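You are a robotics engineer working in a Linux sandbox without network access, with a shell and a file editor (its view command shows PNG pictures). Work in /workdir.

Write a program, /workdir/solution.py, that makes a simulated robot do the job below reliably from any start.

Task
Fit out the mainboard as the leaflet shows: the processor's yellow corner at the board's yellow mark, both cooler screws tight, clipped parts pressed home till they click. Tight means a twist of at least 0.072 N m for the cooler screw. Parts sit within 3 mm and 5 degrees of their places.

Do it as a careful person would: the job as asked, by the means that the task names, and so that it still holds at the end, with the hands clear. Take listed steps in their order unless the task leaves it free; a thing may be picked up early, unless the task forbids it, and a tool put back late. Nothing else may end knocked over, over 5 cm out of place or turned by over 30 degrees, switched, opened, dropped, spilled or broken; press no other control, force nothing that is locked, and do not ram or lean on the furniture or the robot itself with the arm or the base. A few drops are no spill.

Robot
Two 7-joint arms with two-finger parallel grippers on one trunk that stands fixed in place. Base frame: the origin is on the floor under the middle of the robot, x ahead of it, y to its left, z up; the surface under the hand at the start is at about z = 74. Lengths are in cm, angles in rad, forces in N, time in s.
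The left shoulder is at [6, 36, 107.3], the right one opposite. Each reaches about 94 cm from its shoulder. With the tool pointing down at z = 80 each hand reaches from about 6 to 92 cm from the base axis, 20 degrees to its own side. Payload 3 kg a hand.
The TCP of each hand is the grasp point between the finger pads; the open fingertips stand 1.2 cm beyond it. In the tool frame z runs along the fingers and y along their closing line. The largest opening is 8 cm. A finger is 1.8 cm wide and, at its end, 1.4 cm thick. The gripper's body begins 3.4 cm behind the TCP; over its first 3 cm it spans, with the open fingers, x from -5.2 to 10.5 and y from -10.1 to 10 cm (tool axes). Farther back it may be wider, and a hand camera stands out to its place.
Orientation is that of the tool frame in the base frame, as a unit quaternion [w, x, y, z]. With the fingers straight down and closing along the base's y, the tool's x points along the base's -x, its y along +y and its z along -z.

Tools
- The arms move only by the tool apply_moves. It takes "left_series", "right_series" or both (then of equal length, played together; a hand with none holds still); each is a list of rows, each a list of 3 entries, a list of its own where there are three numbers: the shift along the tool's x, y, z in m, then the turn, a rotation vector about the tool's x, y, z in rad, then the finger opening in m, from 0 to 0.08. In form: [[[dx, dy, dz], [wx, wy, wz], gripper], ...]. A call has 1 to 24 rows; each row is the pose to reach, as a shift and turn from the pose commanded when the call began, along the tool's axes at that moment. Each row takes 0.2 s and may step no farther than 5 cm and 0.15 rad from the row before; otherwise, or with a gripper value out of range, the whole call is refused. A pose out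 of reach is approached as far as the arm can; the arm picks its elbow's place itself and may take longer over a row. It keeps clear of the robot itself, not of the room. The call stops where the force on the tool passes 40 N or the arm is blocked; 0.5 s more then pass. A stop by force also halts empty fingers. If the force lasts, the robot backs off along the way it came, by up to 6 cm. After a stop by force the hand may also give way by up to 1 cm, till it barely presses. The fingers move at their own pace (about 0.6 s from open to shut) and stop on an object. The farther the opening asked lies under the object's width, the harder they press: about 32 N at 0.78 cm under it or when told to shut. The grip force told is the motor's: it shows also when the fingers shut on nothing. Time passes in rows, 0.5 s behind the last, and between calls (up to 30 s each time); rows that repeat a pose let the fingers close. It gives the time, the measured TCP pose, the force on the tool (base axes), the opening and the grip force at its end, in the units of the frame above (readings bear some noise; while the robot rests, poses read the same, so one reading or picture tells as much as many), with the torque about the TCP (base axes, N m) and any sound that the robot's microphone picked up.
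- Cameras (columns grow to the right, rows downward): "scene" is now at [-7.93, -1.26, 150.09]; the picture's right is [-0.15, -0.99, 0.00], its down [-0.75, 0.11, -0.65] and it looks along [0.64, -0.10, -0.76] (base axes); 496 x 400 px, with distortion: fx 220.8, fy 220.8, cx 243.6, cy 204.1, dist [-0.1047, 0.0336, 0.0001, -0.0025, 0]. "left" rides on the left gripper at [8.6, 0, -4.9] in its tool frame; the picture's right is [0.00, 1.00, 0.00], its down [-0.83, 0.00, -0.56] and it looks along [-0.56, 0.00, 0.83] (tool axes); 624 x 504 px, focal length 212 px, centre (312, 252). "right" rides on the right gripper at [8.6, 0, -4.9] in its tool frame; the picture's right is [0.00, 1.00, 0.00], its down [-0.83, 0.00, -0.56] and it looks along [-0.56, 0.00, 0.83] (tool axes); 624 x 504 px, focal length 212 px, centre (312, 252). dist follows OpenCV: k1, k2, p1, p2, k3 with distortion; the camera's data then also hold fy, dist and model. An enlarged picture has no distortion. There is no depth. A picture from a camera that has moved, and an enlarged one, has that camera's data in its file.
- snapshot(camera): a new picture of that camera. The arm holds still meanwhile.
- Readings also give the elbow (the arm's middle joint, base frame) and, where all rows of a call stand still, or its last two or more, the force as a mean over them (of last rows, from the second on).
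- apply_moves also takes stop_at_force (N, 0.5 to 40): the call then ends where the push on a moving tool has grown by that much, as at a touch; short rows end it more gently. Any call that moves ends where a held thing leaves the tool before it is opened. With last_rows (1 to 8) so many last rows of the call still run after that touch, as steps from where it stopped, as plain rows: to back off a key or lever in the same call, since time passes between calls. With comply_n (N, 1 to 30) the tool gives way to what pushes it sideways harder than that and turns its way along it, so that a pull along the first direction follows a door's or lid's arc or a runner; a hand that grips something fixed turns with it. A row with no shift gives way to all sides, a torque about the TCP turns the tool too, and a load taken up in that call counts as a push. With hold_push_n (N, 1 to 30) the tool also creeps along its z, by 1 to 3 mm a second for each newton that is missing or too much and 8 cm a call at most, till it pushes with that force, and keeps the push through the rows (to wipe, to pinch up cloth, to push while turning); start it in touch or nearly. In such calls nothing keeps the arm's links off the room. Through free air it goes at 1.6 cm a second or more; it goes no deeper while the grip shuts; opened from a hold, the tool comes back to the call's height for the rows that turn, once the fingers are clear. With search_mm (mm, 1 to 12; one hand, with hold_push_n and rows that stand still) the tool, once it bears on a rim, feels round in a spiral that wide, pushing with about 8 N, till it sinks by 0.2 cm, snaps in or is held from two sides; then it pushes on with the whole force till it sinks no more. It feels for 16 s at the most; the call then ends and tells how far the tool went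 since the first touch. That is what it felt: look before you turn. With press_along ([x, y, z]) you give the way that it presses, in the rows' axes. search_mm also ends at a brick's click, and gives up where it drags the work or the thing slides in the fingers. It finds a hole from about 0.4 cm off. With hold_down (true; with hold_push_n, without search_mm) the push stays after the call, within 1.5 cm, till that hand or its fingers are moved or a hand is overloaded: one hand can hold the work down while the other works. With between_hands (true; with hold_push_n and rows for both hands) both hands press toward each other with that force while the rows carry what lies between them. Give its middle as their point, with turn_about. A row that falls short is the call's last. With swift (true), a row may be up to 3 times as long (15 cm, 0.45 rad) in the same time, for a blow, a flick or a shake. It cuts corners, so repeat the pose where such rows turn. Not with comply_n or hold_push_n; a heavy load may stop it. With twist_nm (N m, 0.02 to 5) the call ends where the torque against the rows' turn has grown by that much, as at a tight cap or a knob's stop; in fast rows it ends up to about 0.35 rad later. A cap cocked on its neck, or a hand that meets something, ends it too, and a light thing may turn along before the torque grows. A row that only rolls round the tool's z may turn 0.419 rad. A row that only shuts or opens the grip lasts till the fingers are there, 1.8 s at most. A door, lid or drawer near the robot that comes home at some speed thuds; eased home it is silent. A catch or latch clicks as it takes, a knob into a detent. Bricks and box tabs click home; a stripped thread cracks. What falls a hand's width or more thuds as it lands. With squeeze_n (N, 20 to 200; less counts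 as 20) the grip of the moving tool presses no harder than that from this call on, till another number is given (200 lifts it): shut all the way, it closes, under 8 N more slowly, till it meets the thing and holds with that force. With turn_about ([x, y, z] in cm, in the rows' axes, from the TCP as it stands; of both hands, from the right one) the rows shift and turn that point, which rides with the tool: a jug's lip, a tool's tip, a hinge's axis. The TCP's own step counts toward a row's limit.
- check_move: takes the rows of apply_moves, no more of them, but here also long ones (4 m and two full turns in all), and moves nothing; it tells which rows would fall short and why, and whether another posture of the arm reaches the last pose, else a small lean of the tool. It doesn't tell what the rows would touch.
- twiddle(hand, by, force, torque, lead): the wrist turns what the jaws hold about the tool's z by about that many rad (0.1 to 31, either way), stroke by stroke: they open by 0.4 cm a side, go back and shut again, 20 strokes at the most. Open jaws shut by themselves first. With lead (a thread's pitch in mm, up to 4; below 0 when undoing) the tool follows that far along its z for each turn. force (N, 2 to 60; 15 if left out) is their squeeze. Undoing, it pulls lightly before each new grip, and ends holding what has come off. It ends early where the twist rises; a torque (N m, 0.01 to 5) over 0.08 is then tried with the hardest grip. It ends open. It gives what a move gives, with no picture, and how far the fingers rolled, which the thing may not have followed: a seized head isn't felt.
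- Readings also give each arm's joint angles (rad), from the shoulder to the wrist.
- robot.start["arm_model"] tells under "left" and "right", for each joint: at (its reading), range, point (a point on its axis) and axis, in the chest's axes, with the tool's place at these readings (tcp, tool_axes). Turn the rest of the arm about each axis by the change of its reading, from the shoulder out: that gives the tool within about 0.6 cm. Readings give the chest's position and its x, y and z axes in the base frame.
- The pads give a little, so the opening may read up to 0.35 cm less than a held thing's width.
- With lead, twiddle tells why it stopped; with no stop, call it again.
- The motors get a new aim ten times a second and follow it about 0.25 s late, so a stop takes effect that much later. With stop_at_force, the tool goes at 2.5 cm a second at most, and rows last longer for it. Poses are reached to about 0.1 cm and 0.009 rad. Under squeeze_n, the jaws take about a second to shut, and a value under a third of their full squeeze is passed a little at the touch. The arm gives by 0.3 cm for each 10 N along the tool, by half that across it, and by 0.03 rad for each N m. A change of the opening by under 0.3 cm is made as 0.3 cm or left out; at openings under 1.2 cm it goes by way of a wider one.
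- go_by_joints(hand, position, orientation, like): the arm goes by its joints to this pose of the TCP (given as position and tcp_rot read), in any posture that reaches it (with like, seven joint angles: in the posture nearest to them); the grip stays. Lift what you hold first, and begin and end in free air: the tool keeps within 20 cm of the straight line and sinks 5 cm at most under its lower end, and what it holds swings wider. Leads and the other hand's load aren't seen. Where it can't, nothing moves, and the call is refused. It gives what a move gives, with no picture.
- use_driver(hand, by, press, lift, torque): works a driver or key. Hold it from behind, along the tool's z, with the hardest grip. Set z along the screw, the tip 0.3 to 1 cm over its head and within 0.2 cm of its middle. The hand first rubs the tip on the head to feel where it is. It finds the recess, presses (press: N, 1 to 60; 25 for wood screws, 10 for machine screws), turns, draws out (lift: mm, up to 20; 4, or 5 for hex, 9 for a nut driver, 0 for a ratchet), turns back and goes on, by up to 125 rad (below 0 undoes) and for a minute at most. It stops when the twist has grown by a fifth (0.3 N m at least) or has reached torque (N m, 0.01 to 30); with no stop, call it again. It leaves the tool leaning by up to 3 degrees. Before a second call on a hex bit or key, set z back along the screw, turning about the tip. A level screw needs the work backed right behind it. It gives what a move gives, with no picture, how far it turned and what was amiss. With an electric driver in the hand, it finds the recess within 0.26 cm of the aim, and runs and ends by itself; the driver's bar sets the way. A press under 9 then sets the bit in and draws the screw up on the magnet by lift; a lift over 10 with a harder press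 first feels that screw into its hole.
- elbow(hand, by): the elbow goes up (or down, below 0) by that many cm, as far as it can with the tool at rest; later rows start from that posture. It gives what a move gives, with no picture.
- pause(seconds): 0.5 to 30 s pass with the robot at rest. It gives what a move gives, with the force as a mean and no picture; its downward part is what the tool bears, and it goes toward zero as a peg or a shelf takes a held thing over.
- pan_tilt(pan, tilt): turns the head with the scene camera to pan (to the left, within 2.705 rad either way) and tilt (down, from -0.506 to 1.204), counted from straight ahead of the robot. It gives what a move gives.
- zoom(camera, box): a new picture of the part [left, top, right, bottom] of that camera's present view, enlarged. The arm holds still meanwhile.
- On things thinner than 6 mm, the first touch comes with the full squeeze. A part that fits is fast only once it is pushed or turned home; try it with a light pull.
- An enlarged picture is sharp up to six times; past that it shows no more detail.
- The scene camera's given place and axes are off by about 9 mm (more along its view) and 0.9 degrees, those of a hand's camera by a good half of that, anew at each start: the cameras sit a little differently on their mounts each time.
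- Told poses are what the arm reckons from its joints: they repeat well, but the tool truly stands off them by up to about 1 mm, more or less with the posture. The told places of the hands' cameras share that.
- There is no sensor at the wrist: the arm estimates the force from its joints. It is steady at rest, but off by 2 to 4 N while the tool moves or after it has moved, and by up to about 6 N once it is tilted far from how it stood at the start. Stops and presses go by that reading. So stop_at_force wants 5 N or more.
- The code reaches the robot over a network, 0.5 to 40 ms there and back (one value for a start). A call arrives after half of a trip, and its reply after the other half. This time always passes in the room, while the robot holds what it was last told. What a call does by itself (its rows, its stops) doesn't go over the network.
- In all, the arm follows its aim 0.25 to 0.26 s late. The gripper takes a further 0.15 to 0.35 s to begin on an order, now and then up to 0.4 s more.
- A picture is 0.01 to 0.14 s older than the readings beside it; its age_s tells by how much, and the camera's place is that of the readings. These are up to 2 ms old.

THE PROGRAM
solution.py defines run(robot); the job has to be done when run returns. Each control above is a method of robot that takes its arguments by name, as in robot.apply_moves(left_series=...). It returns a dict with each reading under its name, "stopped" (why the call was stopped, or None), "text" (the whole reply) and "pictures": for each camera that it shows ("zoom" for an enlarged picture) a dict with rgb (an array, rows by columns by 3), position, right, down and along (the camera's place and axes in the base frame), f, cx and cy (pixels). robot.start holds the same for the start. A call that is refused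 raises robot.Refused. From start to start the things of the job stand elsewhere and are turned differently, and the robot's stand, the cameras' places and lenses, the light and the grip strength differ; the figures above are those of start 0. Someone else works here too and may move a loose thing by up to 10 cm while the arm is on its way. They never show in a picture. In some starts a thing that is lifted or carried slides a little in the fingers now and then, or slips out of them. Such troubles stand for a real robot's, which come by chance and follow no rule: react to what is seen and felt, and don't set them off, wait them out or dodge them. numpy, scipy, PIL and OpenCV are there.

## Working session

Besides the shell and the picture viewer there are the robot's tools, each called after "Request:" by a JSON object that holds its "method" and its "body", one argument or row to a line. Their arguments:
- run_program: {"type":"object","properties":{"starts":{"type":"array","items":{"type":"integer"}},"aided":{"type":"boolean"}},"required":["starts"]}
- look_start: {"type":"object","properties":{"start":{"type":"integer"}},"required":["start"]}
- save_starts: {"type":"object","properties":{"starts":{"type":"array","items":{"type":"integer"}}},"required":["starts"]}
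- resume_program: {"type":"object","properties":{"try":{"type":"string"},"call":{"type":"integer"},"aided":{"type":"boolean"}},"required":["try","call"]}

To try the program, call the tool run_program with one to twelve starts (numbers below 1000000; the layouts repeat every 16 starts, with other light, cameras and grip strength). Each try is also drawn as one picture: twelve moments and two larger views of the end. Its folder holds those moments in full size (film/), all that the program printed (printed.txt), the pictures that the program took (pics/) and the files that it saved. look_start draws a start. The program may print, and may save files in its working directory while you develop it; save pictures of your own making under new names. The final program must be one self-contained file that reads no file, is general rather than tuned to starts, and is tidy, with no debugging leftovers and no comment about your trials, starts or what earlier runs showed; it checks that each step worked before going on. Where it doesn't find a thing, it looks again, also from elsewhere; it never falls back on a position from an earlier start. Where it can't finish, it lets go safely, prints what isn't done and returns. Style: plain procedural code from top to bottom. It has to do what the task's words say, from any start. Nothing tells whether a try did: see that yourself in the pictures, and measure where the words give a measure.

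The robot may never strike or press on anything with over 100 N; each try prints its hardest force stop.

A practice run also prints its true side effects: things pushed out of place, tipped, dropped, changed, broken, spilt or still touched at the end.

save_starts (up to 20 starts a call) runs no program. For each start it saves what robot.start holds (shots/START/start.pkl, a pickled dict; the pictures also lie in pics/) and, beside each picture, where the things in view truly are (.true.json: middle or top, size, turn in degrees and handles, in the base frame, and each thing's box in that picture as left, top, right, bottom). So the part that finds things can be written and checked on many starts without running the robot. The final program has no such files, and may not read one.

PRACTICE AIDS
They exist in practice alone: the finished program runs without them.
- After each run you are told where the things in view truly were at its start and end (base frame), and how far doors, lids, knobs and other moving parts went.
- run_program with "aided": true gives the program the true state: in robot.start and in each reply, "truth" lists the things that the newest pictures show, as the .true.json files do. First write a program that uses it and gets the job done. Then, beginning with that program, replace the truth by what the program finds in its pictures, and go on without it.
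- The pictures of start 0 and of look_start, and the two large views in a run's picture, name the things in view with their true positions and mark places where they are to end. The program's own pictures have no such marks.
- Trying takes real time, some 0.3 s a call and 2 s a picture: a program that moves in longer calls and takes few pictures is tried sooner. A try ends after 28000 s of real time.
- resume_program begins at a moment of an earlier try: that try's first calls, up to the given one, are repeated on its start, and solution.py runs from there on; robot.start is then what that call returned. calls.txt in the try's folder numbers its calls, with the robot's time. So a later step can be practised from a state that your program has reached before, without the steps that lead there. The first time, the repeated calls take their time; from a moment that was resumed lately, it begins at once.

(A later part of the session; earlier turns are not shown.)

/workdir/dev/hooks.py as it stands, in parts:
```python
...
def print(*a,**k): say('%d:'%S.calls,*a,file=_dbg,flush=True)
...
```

```bash
cd /workdir; ls runs/053_start321; cat > dev/chk.py <<'EOF'
import re,sys,numpy as np
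# expected middles in the board frame (x,y,z abs), turn modulo
E={'processor':([(-1.4,4)],76.1,360,0),'socket frame':([(-1.4,4)],76.0,90,0),'processor cooler':([(-1.4,4)],78.1,180,0),
'tall regulator heat sink':([(-8.6,4.4)],76.9,180,0),'low regulator heat sink':([(-1.4,8.8)],76.5,180,0),'chipset heat sink':([(8,-6.8)],76.4,180,0),
'drive heat sink':([(-3.6,-1.4)],76.3,180,0),'cooler screw':([(3.3,4),(-6.1,4)],76.6,1,0),'cooler fan':([(-1.4,4)],80.1,90,0),
'memory stick':([(6.6,2.8),(9,2.8)],77.6,360,0),'video card':([(-1.47,-5.33)],79.2,360,0),'network card':([(-5.43,-9.4)],78.8,360,0)}
for line in open(sys.argv[1]):
    if not line.strip(): continue
    tag,rest=line.split(':',1)
    T=[(n.strip(),np.array(eval(p)),float(y)) for n,p,y in re.findall(r'([a-z ]+) middle (\[[^\]]*\]), turned (-?[\d.]+)',rest)]
    b=[t for t in T if t[0]=='bare mainboard'][0];a=np.radians(b[2]);R=np.array([[np.cos(a),np.sin(a)],[-np.sin(a),np.cos(a)]])
    w=[]
    for n,p,y in T:
        if n in E:
            q=R@(p-b[1])[:2];s,z,m,_=E[n]
            w.append((round(min(np.linalg.norm(q-np.array(x)) for x in s),2),round(p[2]-z,1),round((y-b[2]+m/2)%m-m/2,0) if m>1 else 0,n))
    print(tag,len(w),'worst xy',max(w)[::3],'dz',max(abs(x[1]) for x in w),'turn',max(abs(x[2]) for x in w))
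EOF
cat > /tmp/e53.txt <<'EOF'
320: bare mainboard middle [58.5, -14.3, 76.1], turned 173.0 degrees; processor middle [59.5, -18.5, 76.1], turned 173.0 degrees; socket frame middle [59.5, -18.5, 76.0], turned 173.0 degrees; processor cooler middle [59.5, -18.5, 78.1], turned -7.0 degrees; tall regulator heat sink middle [66.6, -19.8, 76.9], turned -7.0 degrees; low regulator heat sink middle [58.9, -23.2, 76.5], turned -7.0 degrees; chipset heat sink middle [51.4, -6.6, 76.4], turned -7.0 degrees; drive heat sink middle [62.3, -13.4, 76.3], turned -7.0 degrees; cooler screw middle [54.8, -17.9, 76.6], turned 50.0 degrees; cooler screw middle [64.1, -19.1, 76.6], turned -136.0 degrees; cooler fan middle [59.5, -18.5, 80.1], turned 83.0 degrees; memory stick middle [51.7, -16.3, 77.6], turned 173.0 degrees; memory stick middle [49.3, -16.0, 77.6], turned 173.0 degrees; video card middle [60.7, -9.2, 79.2], turned 173.0 degrees; network card middle [65.1, -5.7, 78.8], turned 173.0 degrees
321: bare mainboard middle [58.8, -0.1, 76.1], turned 86.0 degrees; processor middle [54.7, -1.2, 76.1], turned 86.0 degrees; socket frame middle [54.7, -1.3, 76.0], turned 176.0 degrees; processor cooler middle [54.7, -1.2, 78.1], turned -94.0 degrees; tall regulator heat sink middle [53.9, -8.4, 76.9], turned -94.0 degrees; low regulator heat sink middle [49.9, -0.9, 76.5], turned -94.0 degrees; chipset heat sink middle [66.1, 7.5, 76.4], turned 86.0 degrees; drive heat sink middle [60.0, -3.8, 76.3], turned 86.0 degrees; cooler screw middle [55.0, 3.5, 76.6], turned -28.0 degrees; cooler fan middle [54.7, -1.2, 80.1], turned 86.0 degrees; memory stick middle [56.4, 6.7, 77.6], turned 86.0 degrees; memory stick middle [56.6, 9.1, 77.6], turned 87.0 degrees; video card middle [64.0, -1.9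, 79.2], turned 86.0 degrees; network card middle [67.8, -6.1, 78.8], turned 86.0 degrees
323: bare mainboard middle [51.9, -14.4, 76.1], turned 1.0 degrees; processor middle [50.5, -10.4, 76.1], turned 1.0 degrees; socket frame middle [50.5, -10.4, 76.0], turned -179.0 degrees; processor cooler middle [50.4, -10.4, 78.1], turned 1.0 degrees; tall regulator heat sink middle [43.2, -10.1, 76.9], turned 1.0 degrees; low regulator heat sink middle [50.4, -5.6, 76.5], turned -179.0 degrees; chipset heat sink middle [60.0, -21.1, 76.4], turned 1.0 degrees; drive heat sink middle [48.3, -15.9, 76.3], turned 1.0 degrees; cooler screw middle [55.1, -10.4, 76.6], turned 20.0 degrees; cooler screw middle [45.7, -10.5, 76.6], turned 52.0 degrees; cooler fan middle [50.4, -10.4, 80.1], turned 91.0 degrees; memory stick middle [58.5, -11.5, 77.6], turned 1.0 degrees; memory stick middle [60.9, -11.5, 77.6], turned 1.0 degrees; video card middle [50.5, -19.8, 79.2], turned 1.0 degrees; network card middle [46.6, -23.9, 78.8], turned 1.0 degrees
325: bare mainboard middle [55.7, -10.1, 76.1], turned 4.0 degrees; processor middle [54.0, -6.2, 76.1], turned 4.0 degrees; socket frame middle [54.0, -6.2, 76.0], turned -176.0 degrees; processor cooler middle [54.0, -6.2, 78.1], turned 4.0 degrees; tall regulator heat sink middle [46.8, -6.3, 76.9], turned -176.0 degrees; low regulator heat sink middle [53.7, -1.4, 76.5], turned -176.0 degrees; chipset heat sink middle [64.1, -16.3, 76.4], turned 4.0 degrees; drive heat sink middle [52.2, -11.7, 76.3], turned -176.0 degrees; cooler screw middle [49.3, -6.5, 76.6], turned -171.0 degrees; cooler screw middle [58.7, -5.8, 76.6], turned -5.0 degrees; cooler fan middle [54.0, -6.2, 80.1], turned 94.0 degrees; memory stick middle [62.1, -6.8, 77.6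], turned 4.0 degrees; memory stick middle [64.5, -6.7, 77.6], turned 4.0 degrees; video card middle [54.6, -15.5, 79.2], turned 4.0 degrees; network card middle [50.9, -19.8, 78.8], turned 4.0 degrees
326: bare mainboard middle [51.4, -10.5, 76.1], turned -94.0 degrees; processor middle [55.5, -9.4, 76.1], turned -95.0 degrees; socket frame middle [55.5, -9.4, 76.0], turned 176.0 degrees; processor cooler middle [55.5, -9.4, 78.1], turned -94.0 degrees; tall regulator heat sink middle [56.4, -2.2, 76.9], turned 86.0 degrees; low regulator heat sink middle [60.2, -9.7, 76.5], turned -94.0 degrees; chipset heat sink middle [44.0, -18.0, 76.4], turned 86.0 degrees; drive heat sink middle [50.2, -6.8, 76.3], turned 86.0 degrees; cooler screw middle [55.1, -14.1, 76.6], turned -47.0 degrees; cooler fan middle [55.5, -9.4, 80.1], turned -4.0 degrees; memory stick middle [53.7, -17.3, 77.6], turned -94.0 degrees; memory stick middle [53.5, -19.7, 77.6], turned -94.0 degrees; video card middle [46.1, -8.6, 79.2], turned -94.0 degrees; network card middle [42.4, -4.4, 78.8], turned -94.0 degrees
322: bare mainboard middle [51.8, -10.0, 76.1], turned -90.0 degrees; processor middle [55.8, -8.6, 76.1], turned -90.0 degrees; socket frame middle [55.7, -8.6, 76.0], turned -90.0 degrees; processor cooler middle [55.8, -8.6, 78.1], turned -90.0 degrees; tall regulator heat sink middle [56.2, -1.4, 76.9], turned -90.0 degrees; low regulator heat sink middle [60.6, -8.6, 76.5], turned 90.0 degrees; chipset heat sink middle [44.9, -18.0, 76.4], turned -90.0 degrees; drive heat sink middle [50.4, -6.4, 76.3], turned -90.0 degrees; cooler screw middle [55.8, -3.9, 76.6], turned 140.0 degrees; cooler screw middle [55.8, -13.3, 76.6], turned 135.0 degrees; cooler fan middle [55.8, -8.6, 80.1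], turned 90.0 degrees; memory stick middle [54.5, -16.6, 77.6], turned -90.0 degrees; memory stick middle [54.5, -19.0, 77.6], turned -90.0 degrees; video card middle [46.4, -8.5, 79.2], turned -90.0 degrees; network card middle [42.4, -4.5, 78.8], turned -90.0 degrees
324: bare mainboard middle [47.3, -16.4, 76.1], turned -89.0 degrees; socket frame middle [51.3, -14.9, 76.0], turned -179.0 degrees; processor cooler middle [51.3, -15.0, 78.1], turned 91.0 degrees; tall regulator heat sink middle [51.6, -7.7, 76.9], turned -89.0 degrees; low regulator heat sink middle [56.1, -14.9, 76.5], turned -89.0 degrees; chipset heat sink middle [40.6, -24.5, 76.4], turned -89.0 degrees; drive heat sink middle [45.8, -12.8, 76.3], turned 91.0 degrees; cooler screw middle [51.2, -10.2, 76.6], turned 144.0 degrees; cooler screw middle [51.4, -19.6, 76.6], turned -26.0 degrees; cooler fan middle [51.3, -15.0, 80.1], turned -89.0 degrees; memory stick middle [50.2, -23.0, 77.6], turned -89.0 degrees; memory stick middle [50.2, -25.4, 77.6], turned -89.0 degrees; video card middle [41.9, -15.0, 79.2], turned -89.0 degrees; network card middle [37.8, -11.1, 78.8], turned -89.0 degrees
327: bare mainboard middle [42.0, -12.3, 76.1], turned 177.0 degrees; socket frame middle [43.2, -16.3, 76.0], turned 177.0 degrees; processor cooler middle [43.2, -16.4, 78.1], turned -3.0 degrees; tall regulator heat sink middle [50.4, -17.2, 76.9], turned -3.0 degrees; low regulator heat sink middle [42.9, -21.2, 76.5], turned -3.0 degrees; chipset heat sink middle [34.4, -5.1, 76.4], turned 177.0 degrees; drive heat sink middle [45.7, -11.1, 76.3], turned 177.0 degrees; cooler screw middle [38.5, -16.1, 76.6], turned 55.0 degrees; cooler screw middle [47.9, -16.6, 76.6], turned -135.0 degrees; cooler fan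 middle [43.2, -16.4, 80.1], turned -4.0 degrees; memory stick middle [35.3, -14.7, 77.6], turned 177.0 degrees; memory stick middle [32.9, -14.6, 77.6], turned 177.0 degrees; video card middle [43.8, -7.0, 79.2], turned 177.0 degrees; network card middle [48.0, -3.2, 78.8], turned 177.0 degrees
EOF
python3 dev/chk.py /tmp/e53.txt
```

```text
calls.txt
film
film.png
pics
printed.txt
solution.py
320 14 worst xy (np.float64(0.13), 'tall regulator heat sink') dz 0.0 turn 0.0
321 13 worst xy (np.float64(0.1), 'chipset heat sink') dz 0.0 turn 1.0
323 14 worst xy (np.float64(0.08), 'memory stick') dz 0.0 turn 0.0
325 14 worst xy (np.float64(0.08), 'cooler screw') dz 0.0 turn 0.0
326 13 worst xy (np.float64(0.11), 'video card') dz 0.0 turn 1.0
322 14 worst xy (np.float64(0.1), 'socket frame') dz 0.0 turn 0.0
324 13 worst xy (np.float64(0.08), 'memory stick') dz 0.0 turn 0.0
327 13 worst xy (np.float64(0.09), 'network card') dz 0.0 turn 1.0
```

View /workdir/runs/053_start321/film.png

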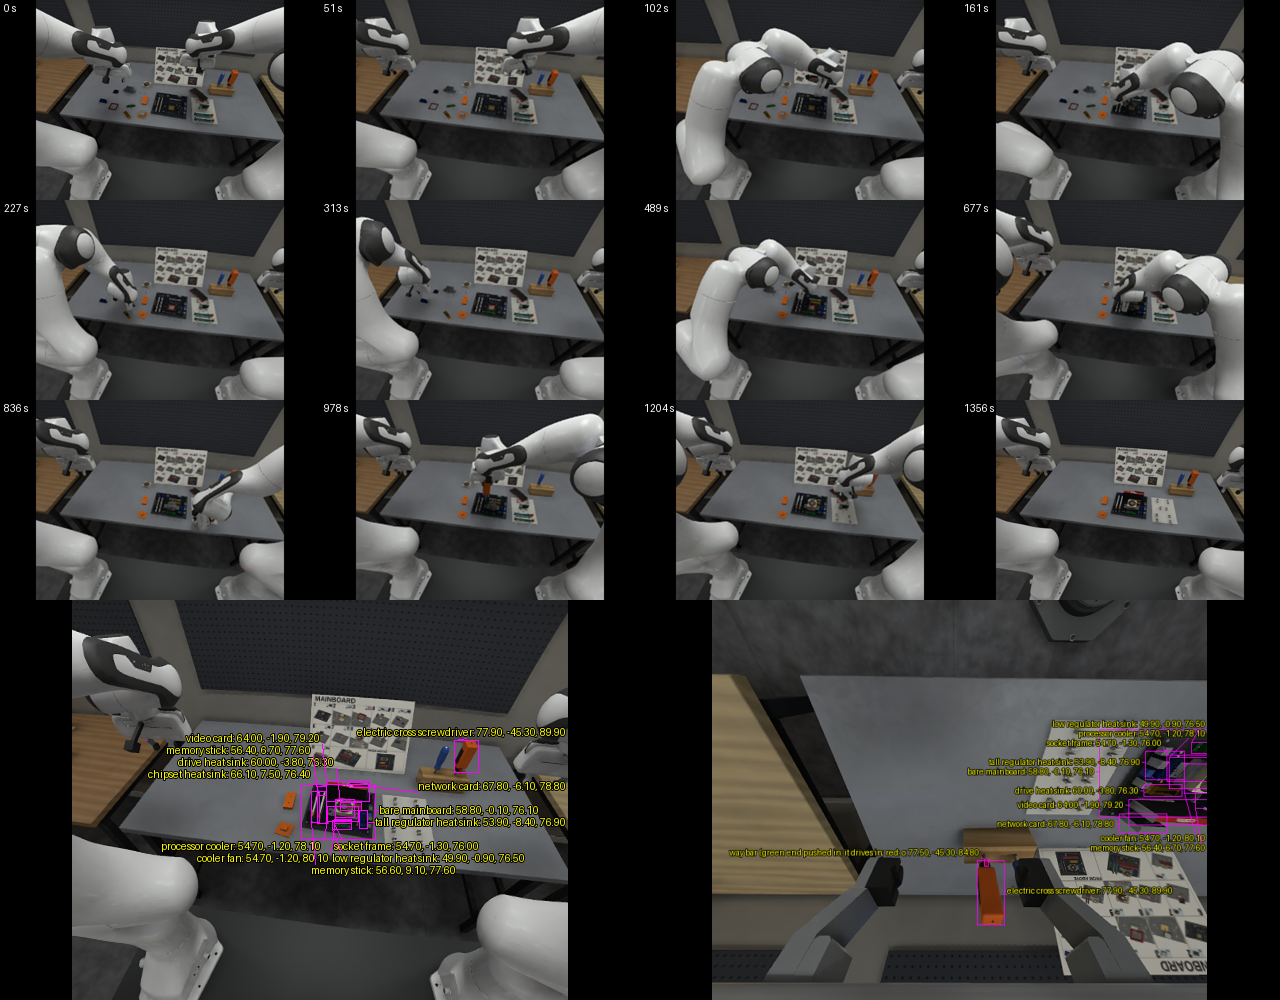

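Request:
{"method": "run_program", "body": {
  "starts": [328,329,330,331,332,333,334,335]
}}

```text
start 328: the program ran to its end; ended at 1153 s after 803 calls; force stops 0; side effects: none; picture: runs/054_start328/film.png
truly, at the start (base frame, cm): bare mainboard middle [65.6, -0.7, 76.1], turned 0.0 degrees; processor middle [49.5, 20.0, 75.7], turned -114.0 degrees; socket frame middle [62.9, 38.3, 74.4], turned -15.0 degrees; processor cooler middle [68.8, 21.3, 75.8], turned -177.0 degrees; tall regulator heat sink middle [55.0, 35.5, 75.1], turned 25.0 degrees; low regulator heat sink middle [83.5, 25.8, 74.7], turned 54.0 degrees; chipset heat sink middle [47.6, 38.5, 74.6], turned -99.0 degrees; drive heat sink middle [43.0, 29.9, 74.5], turned 93.0 degrees; cooler screw middle [57.6, 24.1, 74.4], turned 167.0 degrees; cooler screw middle [50.8, 11.8, 74.4], turned 71.0 degrees; cooler fan middle [74.0, 35.6, 74.7], turned 27.0 degrees; memory stick middle [46.2, -28.7, 76.3], turned 177.0 degrees; memory stick middle [50.6, -29.0, 76.3], turned 177.0 degrees; video card middle [72.4, -17.5, 75.4], turned 150.0 degrees; network card middle [56.5, -29.8, 77.6], turned -93.0 degrees; processor rest middle [49.5, 20.0, 74.7], turned -114.0 degrees
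truly, at the end (base frame, cm): bare mainboard middle [65.6, -0.7, 76.1], turned 0.0 degrees; processor middle [64.2, 3.3, 76.1], turned 0.0 degrees; socket frame middle [64.2, 3.3, 76.0], turned 0.0 degrees; processor cooler middle [64.2, 3.3, 78.1], turned 180.0 degrees; tall regulator heat sink middle [57.0, 3.7, 76.9], turned 0.0 degrees; low regulator heat sink middle [64.2, 8.1, 76.5], turned 0.0 degrees; chipset heat sink middle [73.6, -7.5, 76.4], turned 0.0 degrees; drive heat sink middle [62.0, -2.1, 76.3], turned 180.0 degrees; cooler screw middle [59.5, 3.3, 76.6], turned 56.0 degrees; cooler screw middle [68.9, 3.3, 76.6], turned -122.0 degrees; cooler fan middle [64.2, 3.3, 80.1], turned 90.0 degrees; memory stick middle [72.2, 2.1, 77.6], turned 0.0 degrees; memory stick middle [74.6, 2.1, 77.6], turned 0.0 degrees; video card middle [64.1, -6.1, 79.2], turned 0.0 degrees; network card middle [60.2, -10.1, 78.8], turned 0.0 degrees; electric cross screwdriver middle [74.9, -51.6, 89.9], turned -96.0 degrees
All parts are fitted and both screws are tight.

start 329: the program ran to its end; ended at 1896 s after 1016 calls; force stops 0; side effects: none; picture: runs/054_start329/film.png
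truly, at the start (base frame, cm): bare mainboard middle [73.0, -0.8, 76.1], turned -90.0 degrees; processor middle [61.5, 27.1, 75.7], turned -78.0 degrees; socket frame middle [55.8, -11.0, 74.4], turned -61.0 degrees; processor cooler middle [81.9, 39.5, 75.8], turned -87.0 degrees; tall regulator heat sink middle [57.2, 16.8, 75.1], turned -136.0 degrees; low regulator heat sink middle [78.2, 51.8, 74.7], turned 176.0 degrees; chipset heat sink middle [64.9, 42.5, 74.6], turned 45.0 degrees; drive heat sink middle [56.6, 8.6, 74.5], turned 132.0 degrees; cooler fan middle [93.0, 36.7, 74.7], turned -149.0 degrees; memory stick middle [63.3, -25.9, 76.3], turned 166.0 degrees; memory stick middle [67.6, -27.0, 76.3], turned 166.0 degrees; video card middle [75.6, -38.8, 75.7], turned 152.0 degrees; network card middle [73.2, -29.0, 77.6], turned -104.0 degrees; processor rest middle [61.5, 27.1, 74.7], turned -78.0 degrees; screw block middle [70.3, 19.5, 74.7], turned 0.0 degrees; card holder middle [73.2, -29.4, 75.4], turned -104.0 degrees
truly, at the end (base frame, cm): bare mainboard middle [73.0, -0.8, 76.1], turned -90.0 degrees; processor middle [77.0, 0.6, 76.1], turned -90.0 degrees; socket frame middle [77.0, 0.6, 76.0], turned 180.0 degrees; processor cooler middle [77.0, 0.5, 78.1], turned -90.0 degrees; tall regulator heat sink middle [77.4, 7.8, 76.9], turned -90.0 degrees; low regulator heat sink middle [81.8, 0.6, 76.5], turned 90.0 degrees; chipset heat sink middle [66.2, -8.8, 76.4], turned 90.0 degrees; drive heat sink middle [71.6, 2.8, 76.3], turned 90.0 degrees; cooler fan middle [100.3, 37.5, 74.7], turned -128.0 degrees; memory stick middle [63.3, -25.9, 76.3], turned 166.0 degrees; memory stick middle [67.6, -27.0, 76.3], turned 166.0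 degrees; video card middle [75.6, -38.8, 75.7], turned 152.0 degrees; network card middle [73.2, -29.0, 77.6], turned -104.0 degrees; processor rest middle [61.5, 27.1, 74.7], turned -78.0 degrees
truly, parts that move: way bar (green end pushed in: it drives in; red: o slides from -5 (shut) to 5 (open) mm: 5 at the start, 5 to 5 on the way, 5 at the end; electric cross screwdriver shaft turns from 0 (shut) to 360 (open) degrees: -4645.2 at the start, -4664.1 to -4645.2 on the way, -4664.1 at the end
Trying again: the frame is no longer where it was
Trying again: the screw 1 does not go into its seat
Trying again: the fingers did not get hold of the fan
Trying again: the fingers did not get hold of the fan
Trying again: the fingers did not get hold of the fan
Trying again: the fingers did not get hold of the fan
Trying again: the fingers did not get hold of the fan
Trying again: the fingers did not get hold of the fan
Trying again: no hand can take the fan
Trying again: no hand can take the fan
Trying again: no hand can take the fan
Trying again: no hand can take the fan
Trying again: no hand can take the fan
Trying again: no hand can take the fan
Trying again: no hand can take the fan
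Trying again: no hand can take the fan
Trying again: no hand can take the fan
Trying again: no hand can take the fan
Trying again: no hand can take the fan
Trying again: no hand can take the fan
Giving up: the fan could not be fitted
Not done: fan not fitted, memory 1 not fitted, memory 2 not fitted, network card not fitted, video card not fitted

start 330: the program ran to its end; ended at 1298 s after 888 calls; force stops 0; side effects: none; picture: runs/054_start330/film.png
truly, at the start (base frame, cm): bare mainboard middle [52.6, -13.8, 76.1], turned 6.0 degrees; processor middle [41.2, 6.2, 75.7], turned -101.0 degrees; socket frame middle [42.5, 20.2, 74.4], turned -64.0 degrees; processor cooler middle [67.3, 18.9, 75.8], turned 0.0 degrees; tall regulator heat sink middle [56.9, 37.3, 75.1], turned -135.0 degrees; low regulator heat sink middle [31.4, 5.2, 74.7], turned 120.0 degrees; chipset heat sink middle [69.9, 30.1, 74.6], turned -73.0 degrees; drive heat sink middle [65.2, 4.6, 74.5], turned -104.0 degrees; cooler screw middle [52.4, 11.2, 74.4], turned 122.0 degrees; cooler screw middle [70.4, -0.4, 74.4], turned 39.0 degrees; cooler fan middle [53.0, 27.0, 74.7], turned -135.0 degrees; memory stick middle [34.6, -42.4, 76.3], turned -177.0 degrees; memory stick middle [39.0, -42.2, 76.3], turned -177.0 degrees; video card middle [50.8, -48.0, 77.4], turned -179.0 degrees; network card middle [45.0, -42.2, 77.6], turned -87.0 degrees; screw block middle [50.3, 4.5, 74.7], turned 0.0 degrees
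truly, at the end (base frame, cm): bare mainboard middle [52.6, -13.8, 76.1], turned 6.0 degrees; processor middle [50.9, -9.9, 76.1], turned 6.0 degrees; socket frame middle [50.8, -9.9, 76.0], turned 6.0 degrees; processor cooler middle [50.8, -9.9, 78.1], turned 6.0 degrees; tall regulator heat sink middle [43.6, -10.2, 76.9], turned -174.0 degrees; low regulator heat sink middle [50.3, -5.1, 76.5], turned -174.0 degrees; chipset heat sink middle [61.3, -19.7, 76.4], turned -174.0 degrees; drive heat sink middle [49.2, -15.5, 76.3], turned 6.0 degrees; cooler screw middle [55.5, -9.4, 76.6], turned 51.0 degrees; cooler screw middle [46.1, -10.4, 76.6], turned 49.0 degrees; cooler fan middle [50.8, -9.9, 80.1], turned 6.0 degrees; memory stick middle [58.9, -10.3, 77.6], turned 6.0 degrees; memory stick middle [61.3, -10.1, 77.6], turned 6.0 degrees; video card middle [51.7, -19.2, 79.2], turned 6.0 degrees; network card middle [48.1, -23.7, 78.8], turned 6.0 degrees; electric cross screwdriver middle [72.0, -58.0, 89.9], turned -101.0 degrees
All parts are fitted and both screws are tight.

start 331: the program ran to its end; ended at 1401 s after 954 calls; force stops 0; side effects: none; picture: runs/054_start331/film.png
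truly, at the start (base frame, cm): bare mainboard middle [67.1, -3.1, 76.1], turned -175.0 degrees; processor middle [57.5, 15.6, 75.7], turned -57.0 degrees; socket frame middle [78.8, 27.7, 74.4], turned -153.0 degrees; processor cooler middle [90.8, 27.3, 75.8], turned -155.0 degrees; tall regulator heat sink middle [54.3, 25.6, 75.1], turned 36.0 degrees; low regulator heat sink middle [85.7, 35.8, 74.7], turned 162.0 degrees; chipset heat sink middle [55.8, 39.1, 74.6], turned -66.0 degrees; drive heat sink middle [69.9, 39.9, 74.5], turned 55.0 degrees; cooler screw middle [64.6, 21.4, 74.4], turned 4.0 degrees; cooler fan middle [83.9, 44.3, 74.7], turned 100.0 degrees; memory stick middle [61.5, -30.6, 76.3], turned 177.0 degrees; memory stick middle [65.9, -30.8, 76.3], turned 177.0 degrees; video card middle [72.4, -18.9, 75.1], turned 1.0 degrees; network card middle [71.8, -31.7, 77.6], turned -93.0 degrees; processor rest middle [57.5, 15.6, 74.7], turned -57.0 degrees; card holder middle [71.8, -32.2, 75.4], turned -93.0 degrees
truly, at the end (base frame, cm): bare mainboard middle [67.1, -3.1, 76.1], turned -175.0 degrees; processor middle [68.8, -6.9, 76.1], turned -175.0 degrees; socket frame middle [68.8, -6.9, 76.0], turned -85.0 degrees; processor cooler middle [68.8, -7.0, 78.1], turned -175.0 degrees; tall regulator heat sink middle [76.0, -6.7, 76.9], turned -175.0 degrees; low regulator heat sink middle [69.2, -11.7, 76.5], turned -175.0 degrees; chipset heat sink middle [58.5, 3.0, 76.4], turned 5.0 degrees; drive heat sink middle [70.5, -1.4, 76.3], turned 5.0 degrees; cooler screw middle [73.5, -6.5, 76.6], turned -126.0 degrees; cooler fan middle [68.8, -7.0, 80.1], turned 5.0 degrees; memory stick middle [60.7, -6.4, 77.6], turned -175.0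 degrees; memory stick middle [58.3, -6.6, 77.6], turned -175.0 degrees; video card middle [68.1, 2.4, 79.2], turned -175.0 degrees; network card middle [71.7, 6.8, 78.8], turned -175.0 degrees; card holder middle [71.8, -32.1, 75.4], turned -93.0 degrees
truly, parts that move: way bar (green end pushed in: it drives in; red: o slides from -5 (shut) to 5 (open) mm: 5 at the start, 5 to 5 on the way, 5 at the end
Trying again: the chipset sink is no longer where it was
Trying again: the chipset sink has slipped out of the fingers
Trying again: the screw 1 has slipped out of the fingers
All parts are fitted and both screws are tight.

start 332: the program ran to its end; ended at 1738 s after 1118 calls; force stops 0; side effects: none; picture: runs/054_start332/film.png
truly, at the start (base frame, cm): bare mainboard middle [60.3, -15.0, 76.1], turned -94.0 degrees; processor middle [48.8, 9.1, 75.7], turned -61.0 degrees; socket frame middle [50.8, 20.6, 74.4], turned -131.0 degrees; processor cooler middle [69.2, 19.2, 75.8], turned 119.0 degrees; tall regulator heat sink middle [84.3, 12.6, 75.1], turned -67.0 degrees; low regulator heat sink middle [56.9, 30.6, 74.7], turned -69.0 degrees; chipset heat sink middle [48.1, 37.2, 74.6], turned -32.0 degrees; drive heat sink middle [43.6, -10.6, 74.5], turned 53.0 degrees; cooler screw middle [78.9, -6.9, 74.4], turned 146.0 degrees; cooler screw middle [48.4, 0.4, 74.4], turned -54.0 degrees; cooler fan middle [78.5, 32.4, 74.7], turned 107.0 degrees; memory stick middle [46.8, -39.0, 76.3], turned 180.0 degrees; memory stick middle [51.2, -39.0, 76.3], turned 180.0 degrees; video card middle [71.1, -34.3, 75.5], turned 72.0 degrees; network card middle [57.1, -39.5, 77.6], turned -90.0 degrees; screw block middle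 [60.3, 4.5, 74.7], turned 0.0 degrees
truly, at the end (base frame, cm): bare mainboard middle [60.3, -15.0, 76.1], turned -94.0 degrees; processor middle [64.4, -13.8, 76.1], turned -94.0 degrees; socket frame middle [64.4, -13.8, 76.0], turned 176.0 degrees; processor cooler middle [64.4, -13.9, 78.1], turned 86.0 degrees; tall regulator heat sink middle [65.2, -6.7, 76.9], turned -94.0 degrees; low regulator heat sink middle [69.1, -14.2, 76.5], turned -94.0 degrees; chipset heat sink middle [52.9, -22.5, 76.4], turned -94.0 degrees; drive heat sink middle [59.1, -11.3, 76.3], turned 86.0 degrees; cooler screw middle [64.7, -9.2, 76.6], turned 26.0 degrees; cooler screw middle [64.0, -18.5, 76.6], turned 145.0 degrees; cooler fan middle [64.4, -13.9, 80.1], turned 176.0 degrees; memory stick middle [62.6, -21.8, 77.6], turned -94.0 degrees; memory stick middle [62.5, -24.1, 77.6], turned -94.0 degrees; video card middle [55.0, -13.1, 79.2], turned -94.0 degrees; network card middle [51.2, -8.9, 78.8], turned -94.0 degrees; card holder middle [57.2, -40.0, 75.4], turned -90.0 degrees
Trying again: the processor has slipped out of the fingers
Trying again: the processor has slipped out of the fingers
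Trying again: the screw 2 cannot be seated as it is held
Trying again: the fan has slipped out of the fingers
Trying again: the fan has slipped out of the fingers
All parts are fitted and both screws are tight.

start 333: the program ran to its end; ended at 1436 s after 964 calls; force stops 0; side effects: none; picture: runs/054_start333/film.png
truly, at the start (base frame, cm): bare mainboard middle [64.4, -10.0, 76.1], turned 5.0 degrees; processor middle [55.6, 9.1, 75.7], turned -89.0 degrees; socket frame middle [67.9, 39.5, 74.4], turned -68.0 degrees; processor cooler middle [79.5, 15.5, 75.8], turned 21.0 degrees; tall regulator heat sink middle [60.2, 24.2, 75.1], turned -8.0 degrees; low regulator heat sink middle [78.7, 33.4, 74.7], turned 159.0 degrees; chipset heat sink middle [52.9, 21.0, 74.6], turned -47.0 degrees; drive heat sink middle [67.0, 18.3, 74.5], turned -93.0 degrees; cooler screw middle [58.2, 16.1, 74.4], turned 84.0 degrees; cooler screw middle [61.5, 17.7, 74.4], turned 105.0 degrees; cooler fan middle [54.6, 37.3, 74.7], turned 28.0 degrees; memory stick middle [50.1, -35.6, 76.3], turned -178.0 degrees; memory stick middle [54.5, -35.4, 76.3], turned -178.0 degrees; video card middle [74.6, -32.3, 75.5], turned 51.0 degrees; network card middle [60.5, -35.7, 77.6], turned -88.0 degrees; processor rest middle [55.6, 9.1, 74.7], turned -89.0 degrees
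truly, at the end (base frame, cm): bare mainboard middle [64.3, -10.0, 76.1], turned 5.0 degrees; processor middle [62.6, -6.1, 76.1], turned 5.0 degrees; socket frame middle [62.6, -6.1, 76.0], turned -175.0 degrees; processor cooler middle [62.6, -6.1, 78.1], turned -175.0 degrees; tall regulator heat sink middle [55.4, -6.3, 76.9], turned 5.0 degrees; low regulator heat sink middle [62.2, -1.3, 76.5], turned 5.0 degrees; chipset heat sink middle [72.9, -16.1, 76.4], turned 5.0 degrees; drive heat sink middle [60.9, -11.7, 76.3], turned 5.0 degrees; cooler screw middle [57.9, -6.5, 76.6], turned 68.0 degrees; cooler fan middle [62.6, -6.1, 80.1], turned -175.0 degrees; memory stick middle [70.7, -6.7, 77.6], turned 5.0 degrees; memory stick middle [73.1, -6.5, 77.6], turned 5.0 degrees; video card middle [63.3, -15.4, 79.2], turned 5.0 degrees; network card middle [59.7, -19.8, 78.8], turned 5.0 degrees; card holder middle [60.5, -36.2, 75.4], turned -88.0 degrees; electric cross screwdriver middle [88.0, -50.3, 89.9], turned -91.0 degrees
Trying again: the screw 2 has slipped out of the fingers
Trying again: the memory 1 has slipped out of the fingers
Trying again: the fingers did not get hold of the memory 1
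All parts are fitted and both screws are tight.

start 334: the program ran to its end; ended at 1208 s after 818 calls; force stops 0; side effects: none; picture: runs/054_start334/film.png
truly, at the start (base frame, cm): bare mainboard middle [64.3, -2.9, 76.1], turned -88.0 degrees; processor middle [54.0, 15.0, 75.7], turned -89.0 degrees; socket frame middle [48.8, 26.8, 74.4], turned 57.0 degrees; processor cooler middle [89.9, 25.7, 75.8], turned 73.0 degrees; tall regulator heat sink middle [49.1, 46.5, 75.1], turned 150.0 degrees; low regulator heat sink middle [84.7, 43.1, 74.7], turned 9.0 degrees; chipset heat sink middle [66.8, 22.8, 74.6], turned 177.0 degrees; drive heat sink middle [64.5, 41.4, 74.5], turned 114.0 degrees; cooler screw middle [56.6, 21.0, 74.4], turned -78.0 degrees; cooler fan middle [74.6, 39.1, 74.7], turned 40.0 degrees; memory stick middle [53.1, -33.2, 76.3], turned -167.0 degrees; memory stick middle [57.3, -32.2, 76.3], turned -167.0 degrees; video card middle [70.7, -29.5, 78.0], turned -77.0 degrees; network card middle [63.3, -31.4, 77.6], turned -77.0 degrees; processor rest middle [54.0, 15.0, 74.7], turned -89.0 degrees; screw block middle [65.3, 14.5, 74.7], turned 0.0 degrees
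truly, at the end (base frame, cm): bare mainboard middle [64.3, -2.9, 76.1], turned -88.0 degrees; processor middle [68.2, -1.3, 76.1], turned -88.0 degrees; socket frame middle [68.2, -1.3, 76.0], turned 2.0 degrees; processor cooler middle [68.3, -1.4, 78.1], turned 92.0 degrees; tall regulator heat sink middle [68.4, 5.9, 76.9], turned 92.0 degrees; low regulator heat sink middle [73.0, -1.2, 76.5], turned -88.0 degrees; chipset heat sink middle [57.8, -11.1, 76.4], turned -88.0 degrees; drive heat sink middle [62.7, 0.7, 76.3], turned 92.0 degrees; cooler screw middle [68.4, -6.1, 76.6], turned 155.0 degrees; cooler fan middle [68.3, -1.4, 80.1], turned -88.0 degrees; memory stick middle [67.3, -9.4, 77.6], turned -88.0 degrees; memory stick middle [67.4, -11.8, 77.6], turned -88.0 degrees; video card middle [58.9, -1.6, 79.2], turned -88.0 degrees; network card middle [54.7, 2.2, 78.8], turned -88.0 degrees; card holder middle [63.2, -31.9, 75.4], turned -77.0 degrees; electric cross screwdriver middle [89.7, -47.9, 89.9], turned -68.0 degrees
truly, parts that move: way bar (green end pushed in: it drives in; red: o slides from -5 (shut) to 5 (open) mm: 5 at the start, 5 to 5 on the way, 5 at the end
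Trying again: the chipset sink is no longer where it was
All parts are fitted and both screws are tight.

start 335: the program ran to its end; ended at 1146 s after 832 calls; force stops 0; side effects: none; picture: runs/054_start335/film.png
truly, at the start (base frame, cm): bare mainboard middle [56.7, -15.0, 76.1], turned 85.0 degrees; processor middle [54.2, 3.8, 75.7], turned -90.0 degrees; socket frame middle [86.3, 20.8, 74.4], turned -78.0 degrees; processor cooler middle [78.8, 5.3, 75.8], turned 65.0 degrees; tall regulator heat sink middle [59.6, 29.3, 75.1], turned -49.0 degrees; low regulator heat sink middle [54.0, 19.5, 74.7], turned -112.0 degrees; chipset heat sink middle [69.1, 36.2, 74.6], turned -23.0 degrees; drive heat sink middle [60.6, 12.9, 74.5], turned 68.0 degrees; cooler screw middle [70.7, 13.9, 74.4], turned -138.0 degrees; cooler fan middle [77.4, 22.4, 74.7], turned 174.0 degrees; memory stick middle [57.2, -42.8, 76.3], turned -179.0 degrees; memory stick middle [61.6, -42.7, 76.3], turned -179.0 degrees; video card middle [78.8, -19.9, 75.1], turned 109.0 degrees; network card middle [67.6, -43.1, 77.6], turned -89.0 degrees; processor rest middle [54.2, 3.8, 74.7], turned -90.0 degrees; screw block middle [65.3, 4.5, 74.7], turned 0.0 degrees
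truly, at the end (base frame, cm): bare mainboard middle [56.7, -15.0, 76.1], turned 84.0 degrees; processor middle [52.6, -16.0, 76.1], turned 84.0 degrees; socket frame middle [52.6, -16.0, 76.0], turned -6.0 degrees; processor cooler middle [52.6, -16.0, 78.1], turned 84.0 degrees; tall regulator heat sink middle [51.4, -23.1, 76.9], turned -95.0 degrees; low regulator heat sink middle [47.8, -15.5, 76.5], turned 84.0 degrees; chipset heat sink middle [64.2, -7.7, 76.4], turned -95.0 degrees; drive heat sink middle [57.7, -18.7, 76.3], turned -96.0 degrees; cooler screw middle [52.1, -20.7, 76.6], turned -49.0 degrees; cooler screw middle [53.0, -11.3, 76.6], turned 125.0 degrees; cooler fan middle [52.6, -16.0, 80.1], turned 84.0 degrees; memory stick middle [54.5, -8.2, 77.6], turned 84.0 degrees; memory stick middle [54.7, -5.8, 77.6], turned 84.0 degrees; video card middle [61.8, -17.0, 79.2], turned 84.0 degrees; network card middle [65.5, -21.3, 78.8], turned 85.0 degrees; card holder middle [67.6, -43.6, 75.4], turned -89.0 degrees
truly, parts that move: way bar (green end pushed in: it drives in; red: o slides from -5 (shut) to 5 (open) mm: 5 at the start, 5 to 5 on the way, 5 at the end
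All parts are fitted and both screws are tight.
```

```bash
cd /workdir
cat dev/pv.py; ls runs/054_start329/pics | wc -l; ls runs/054_start329/pics | tail -150 | tr '\n' ' '; grep -n "" runs/054_start329/calls.txt | sed -n 700,720p
```

```text
# pv.py run from to cols scale : montage of the saved pictures by picture number
import sys,glob,cv2,numpy as np,json,os
run,a,b=sys.argv[1],int(sys.argv[2]),int(sys.argv[3]);cols=int(sys.argv[4]);sc=float(sys.argv[5])
fs=sorted(((int(os.path.basename(f).split('_')[0]),f) for f in glob.glob(f'/workdir/runs/{run}*/pics/*zoom.png')))
ims=[]
for n,f in fs:
    if a<=n<=b:
        im=cv2.resize(cv2.imread(f),(int(624*sc),int(504*sc)),interpolation=cv2.INTER_AREA);im=(255*(im/255.)**.75).astype(np.uint8);cv2.putText(im,str(n),(4,16),0,.5,(0,255,255),2);ims.append(im)
ims+=[ims[0]*0]*(-len(ims)%cols)
cv2.imwrite('/tmp/a.png',np.vstack([np.hstack(ims[i:i+cols]) for i in range(0,len(ims),cols)]));print(len(ims),fs[-1][0])
362
469_zoom.json 469_zoom.png 480_zoom.json 480_zoom.png 486_zoom.json 486_zoom.png 489_zoom.json 489_zoom.png 493_zoom.json 493_zoom.png 500_zoom.json 500_zoom.png 504_zoom.json 504_zoom.png 511_zoom.json 511_zoom.png 519_zoom.json 519_zoom.png 522_zoom.json 522_zoom.png 531_zoom.json 531_zoom.png 538_zoom.json 538_zoom.png 539_zoom.json 539_zoom.png 546_zoom.json 546_zoom.png 547_zoom.json 547_zoom.png 555_zoom.json 555_zoom.png 556_zoom.json 556_zoom.png 569_zoom.json 569_zoom.png 570_zoom.json 570_zoom.png 577_zoom.json 577_zoom.png 578_zoom.json 578_zoom.png 591_zoom.json 591_zoom.png 592_zoom.json 592_zoom.png 602_zoom.json 602_zoom.png 603_zoom.json 603_zoom.png 614_zoom.json 614_zoom.png 615_zoom.json 615_zoom.png 628_zoom.json 628_zoom.png 629_zoom.json 629_zoom.png 636_zoom.json 636_zoom.png 637_zoom.json 637_zoom.png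 651_zoom.json 651_zoom.png 656_zoom.json 656_zoom.png 670_zoom.json 670_zoom.png 680_zoom.json 680_zoom.png 687_zoom.json 687_zoom.png 692_zoom.json 692_zoom.png 693_zoom.json 693_zoom.png 708_zoom.json 708_zoom.png 716_zoom.json 716_zoom.png 720_zoom.json 720_zoom.png 727_zoom.json 727_zoom.png 736_zoom.json 736_zoom.png 739_zoom.json 739_zoom.png 750_zoom.json 750_zoom.png 756_zoom.json 756_zoom.png 757_zoom.json 757_zoom.png 758_zoom.json 758_zoom.png 766_zoom.json 766_zoom.png 775_zoom.json 775_zoom.png 782_zoom.json 782_zoom.png 789_zoom.json 789_zoom.png 810_zoom.json 810_zoom.png 811_zoom.json 811_zoom.png 823_zoom.json 823_zoom.png 824_zoom.json 824_zoom.png 837_zoom.json 837_zoom.png 838_zoom.json 838_zoom.png 851_zoom.json 851_zoom.png 852_zoom.json 852_zoom.png 865_zoom.json 865_zoom.png 871_zoom.json 871_zoom.png 881_zoom.json 881_zoom.png 888_zoom.json 888_zoom.png 898_zoom.json 898_zoom.png 902_zoom.json 902_zoom.png 911_zoom.json 911_zoom.png 914_zoom.json 914_zoom.png 917_zoom.json 917_zoom.png 922_zoom.json 922_zoom.png 926_zoom.json 926_zoom.png 941_zoom.json 941_zoom.png 948_zoom.json 948_zoom.png 968_zoom.json 968_zoom.png 976_zoom.json 976_zoom.png 700:700 1025.8 s apply_moves
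701:701 1028.3 s apply_moves
702:702 1029.3 s pause
703:703 1029.3 s zoom
704:704 1029.4 s zoom
705:705 1029.4 s zoom
706:706 1030.2 s apply_moves
707:707 1031.2 s pause
708:708 1033.3 s apply_moves
709:709 1034.4 s apply_moves
710:710 1035.3 s apply_moves
711:711 1036.0 s apply_moves
712:712 1037.1 s pause
713:713 1037.1 s zoom
714:714 1040.6 s apply_moves
715:715 1043.9 s apply_moves
716:716 1046.5 s apply_moves
717:717 1048.2 s go_by_joints
718:718 1050.8 s apply_moves
719:719 1053.3 s apply_moves
720:720 1054.3 s pause
```

View /workdir/runs/054_start329/film.png

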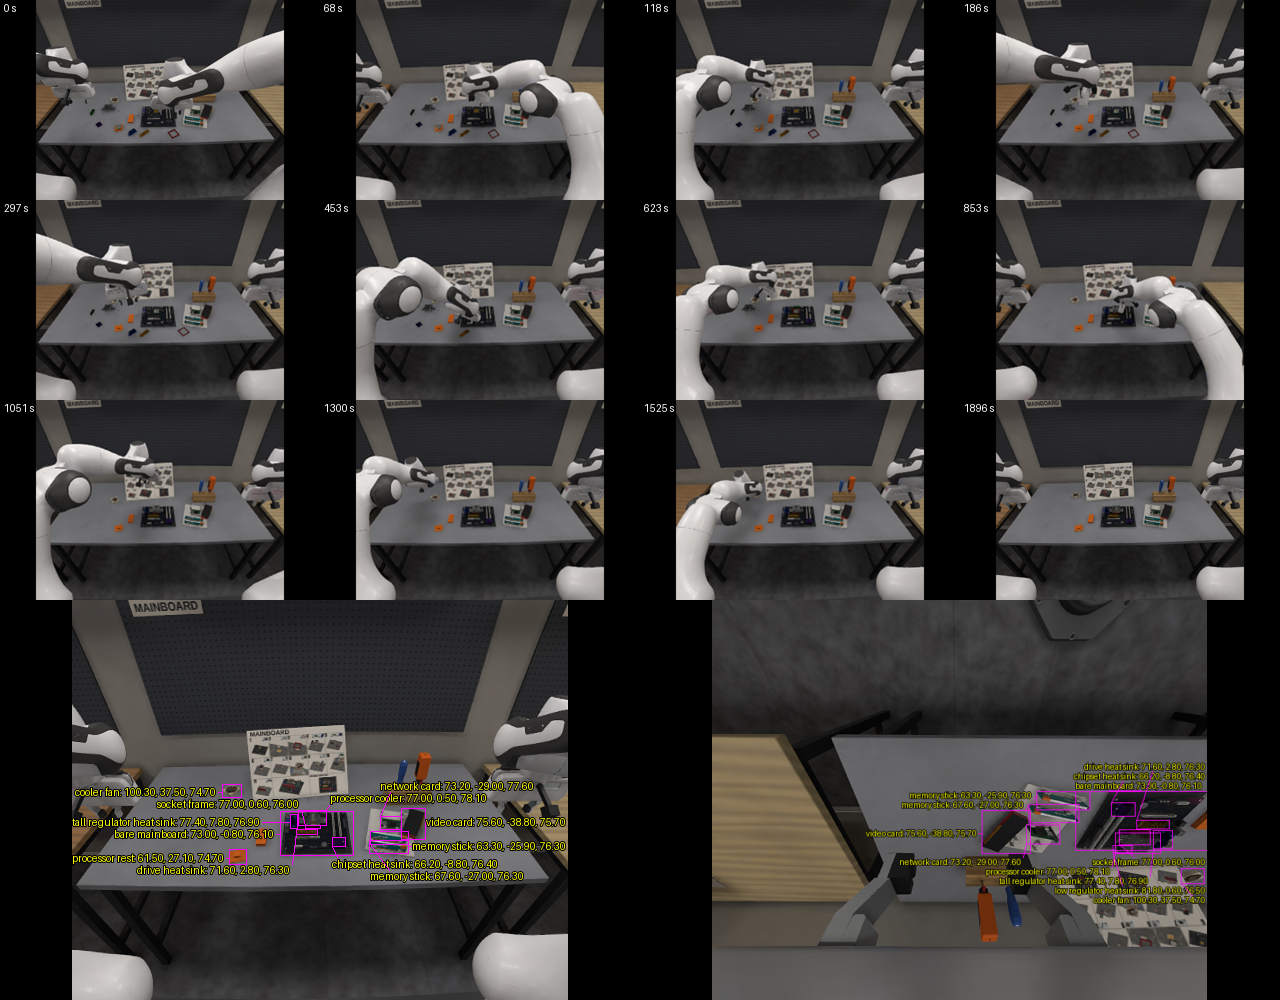

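```bash
cd /workdir; ls runs/054_start329/pics/*zoom.png | xargs -n1 basename | cut -d_ -f1 | sort -n | tail -45 | tr '\n' ' '; awk '$4=="zoom"{printf "%s:%s ",$1,$2}' runs/054_start329/calls.txt | tr ' ' '\n' | tail -48 | tr '\n' ' '; python3 dev/pv.py 054_start329 935 1150 5 0.42
```

```text
823 824 837 838 851 852 865 871 881 888 898 902 911 914 917 922 926 941 948 968 976 1002 1006 1009 1012 1015 1019 1022 1025 1028 1031 1034 1038 1041 1045 1048 1051 1054 1058 1061 1064 1067 1071 1074 1078 735:1083.5 755:1109.1 756:1109.1 768:1126.5 769:1126.6 782:1148.5 783:1148.9 796:1161.4 797:1161.8 809:1188.9 815:1204.8 825:1219.2 831:1239.2 841:1253.4 845:1269.8 854:1280.9 857:1285.1 860:1289.4 864:1303.5 868:1323.4 883:1339.1 890:1366.0 909:1389.3 917:1417.4 942:1447.1 946:1452.0 949:1454.3 952:1466.2 955:1495.9 958:1525.6 961:1556.1 964:1558.9 967:1561.2 970:1573.6 973:1603.7 976:1635.4 979:1668.6 983:1673.5 986:1675.8 989:1688.3 992:1720.2 995:1750.5 998:1782.9 1001:1786.8 1004:1789.8 1008:1803.2 1011:1833.7 1014:1863.7 30 1078
```

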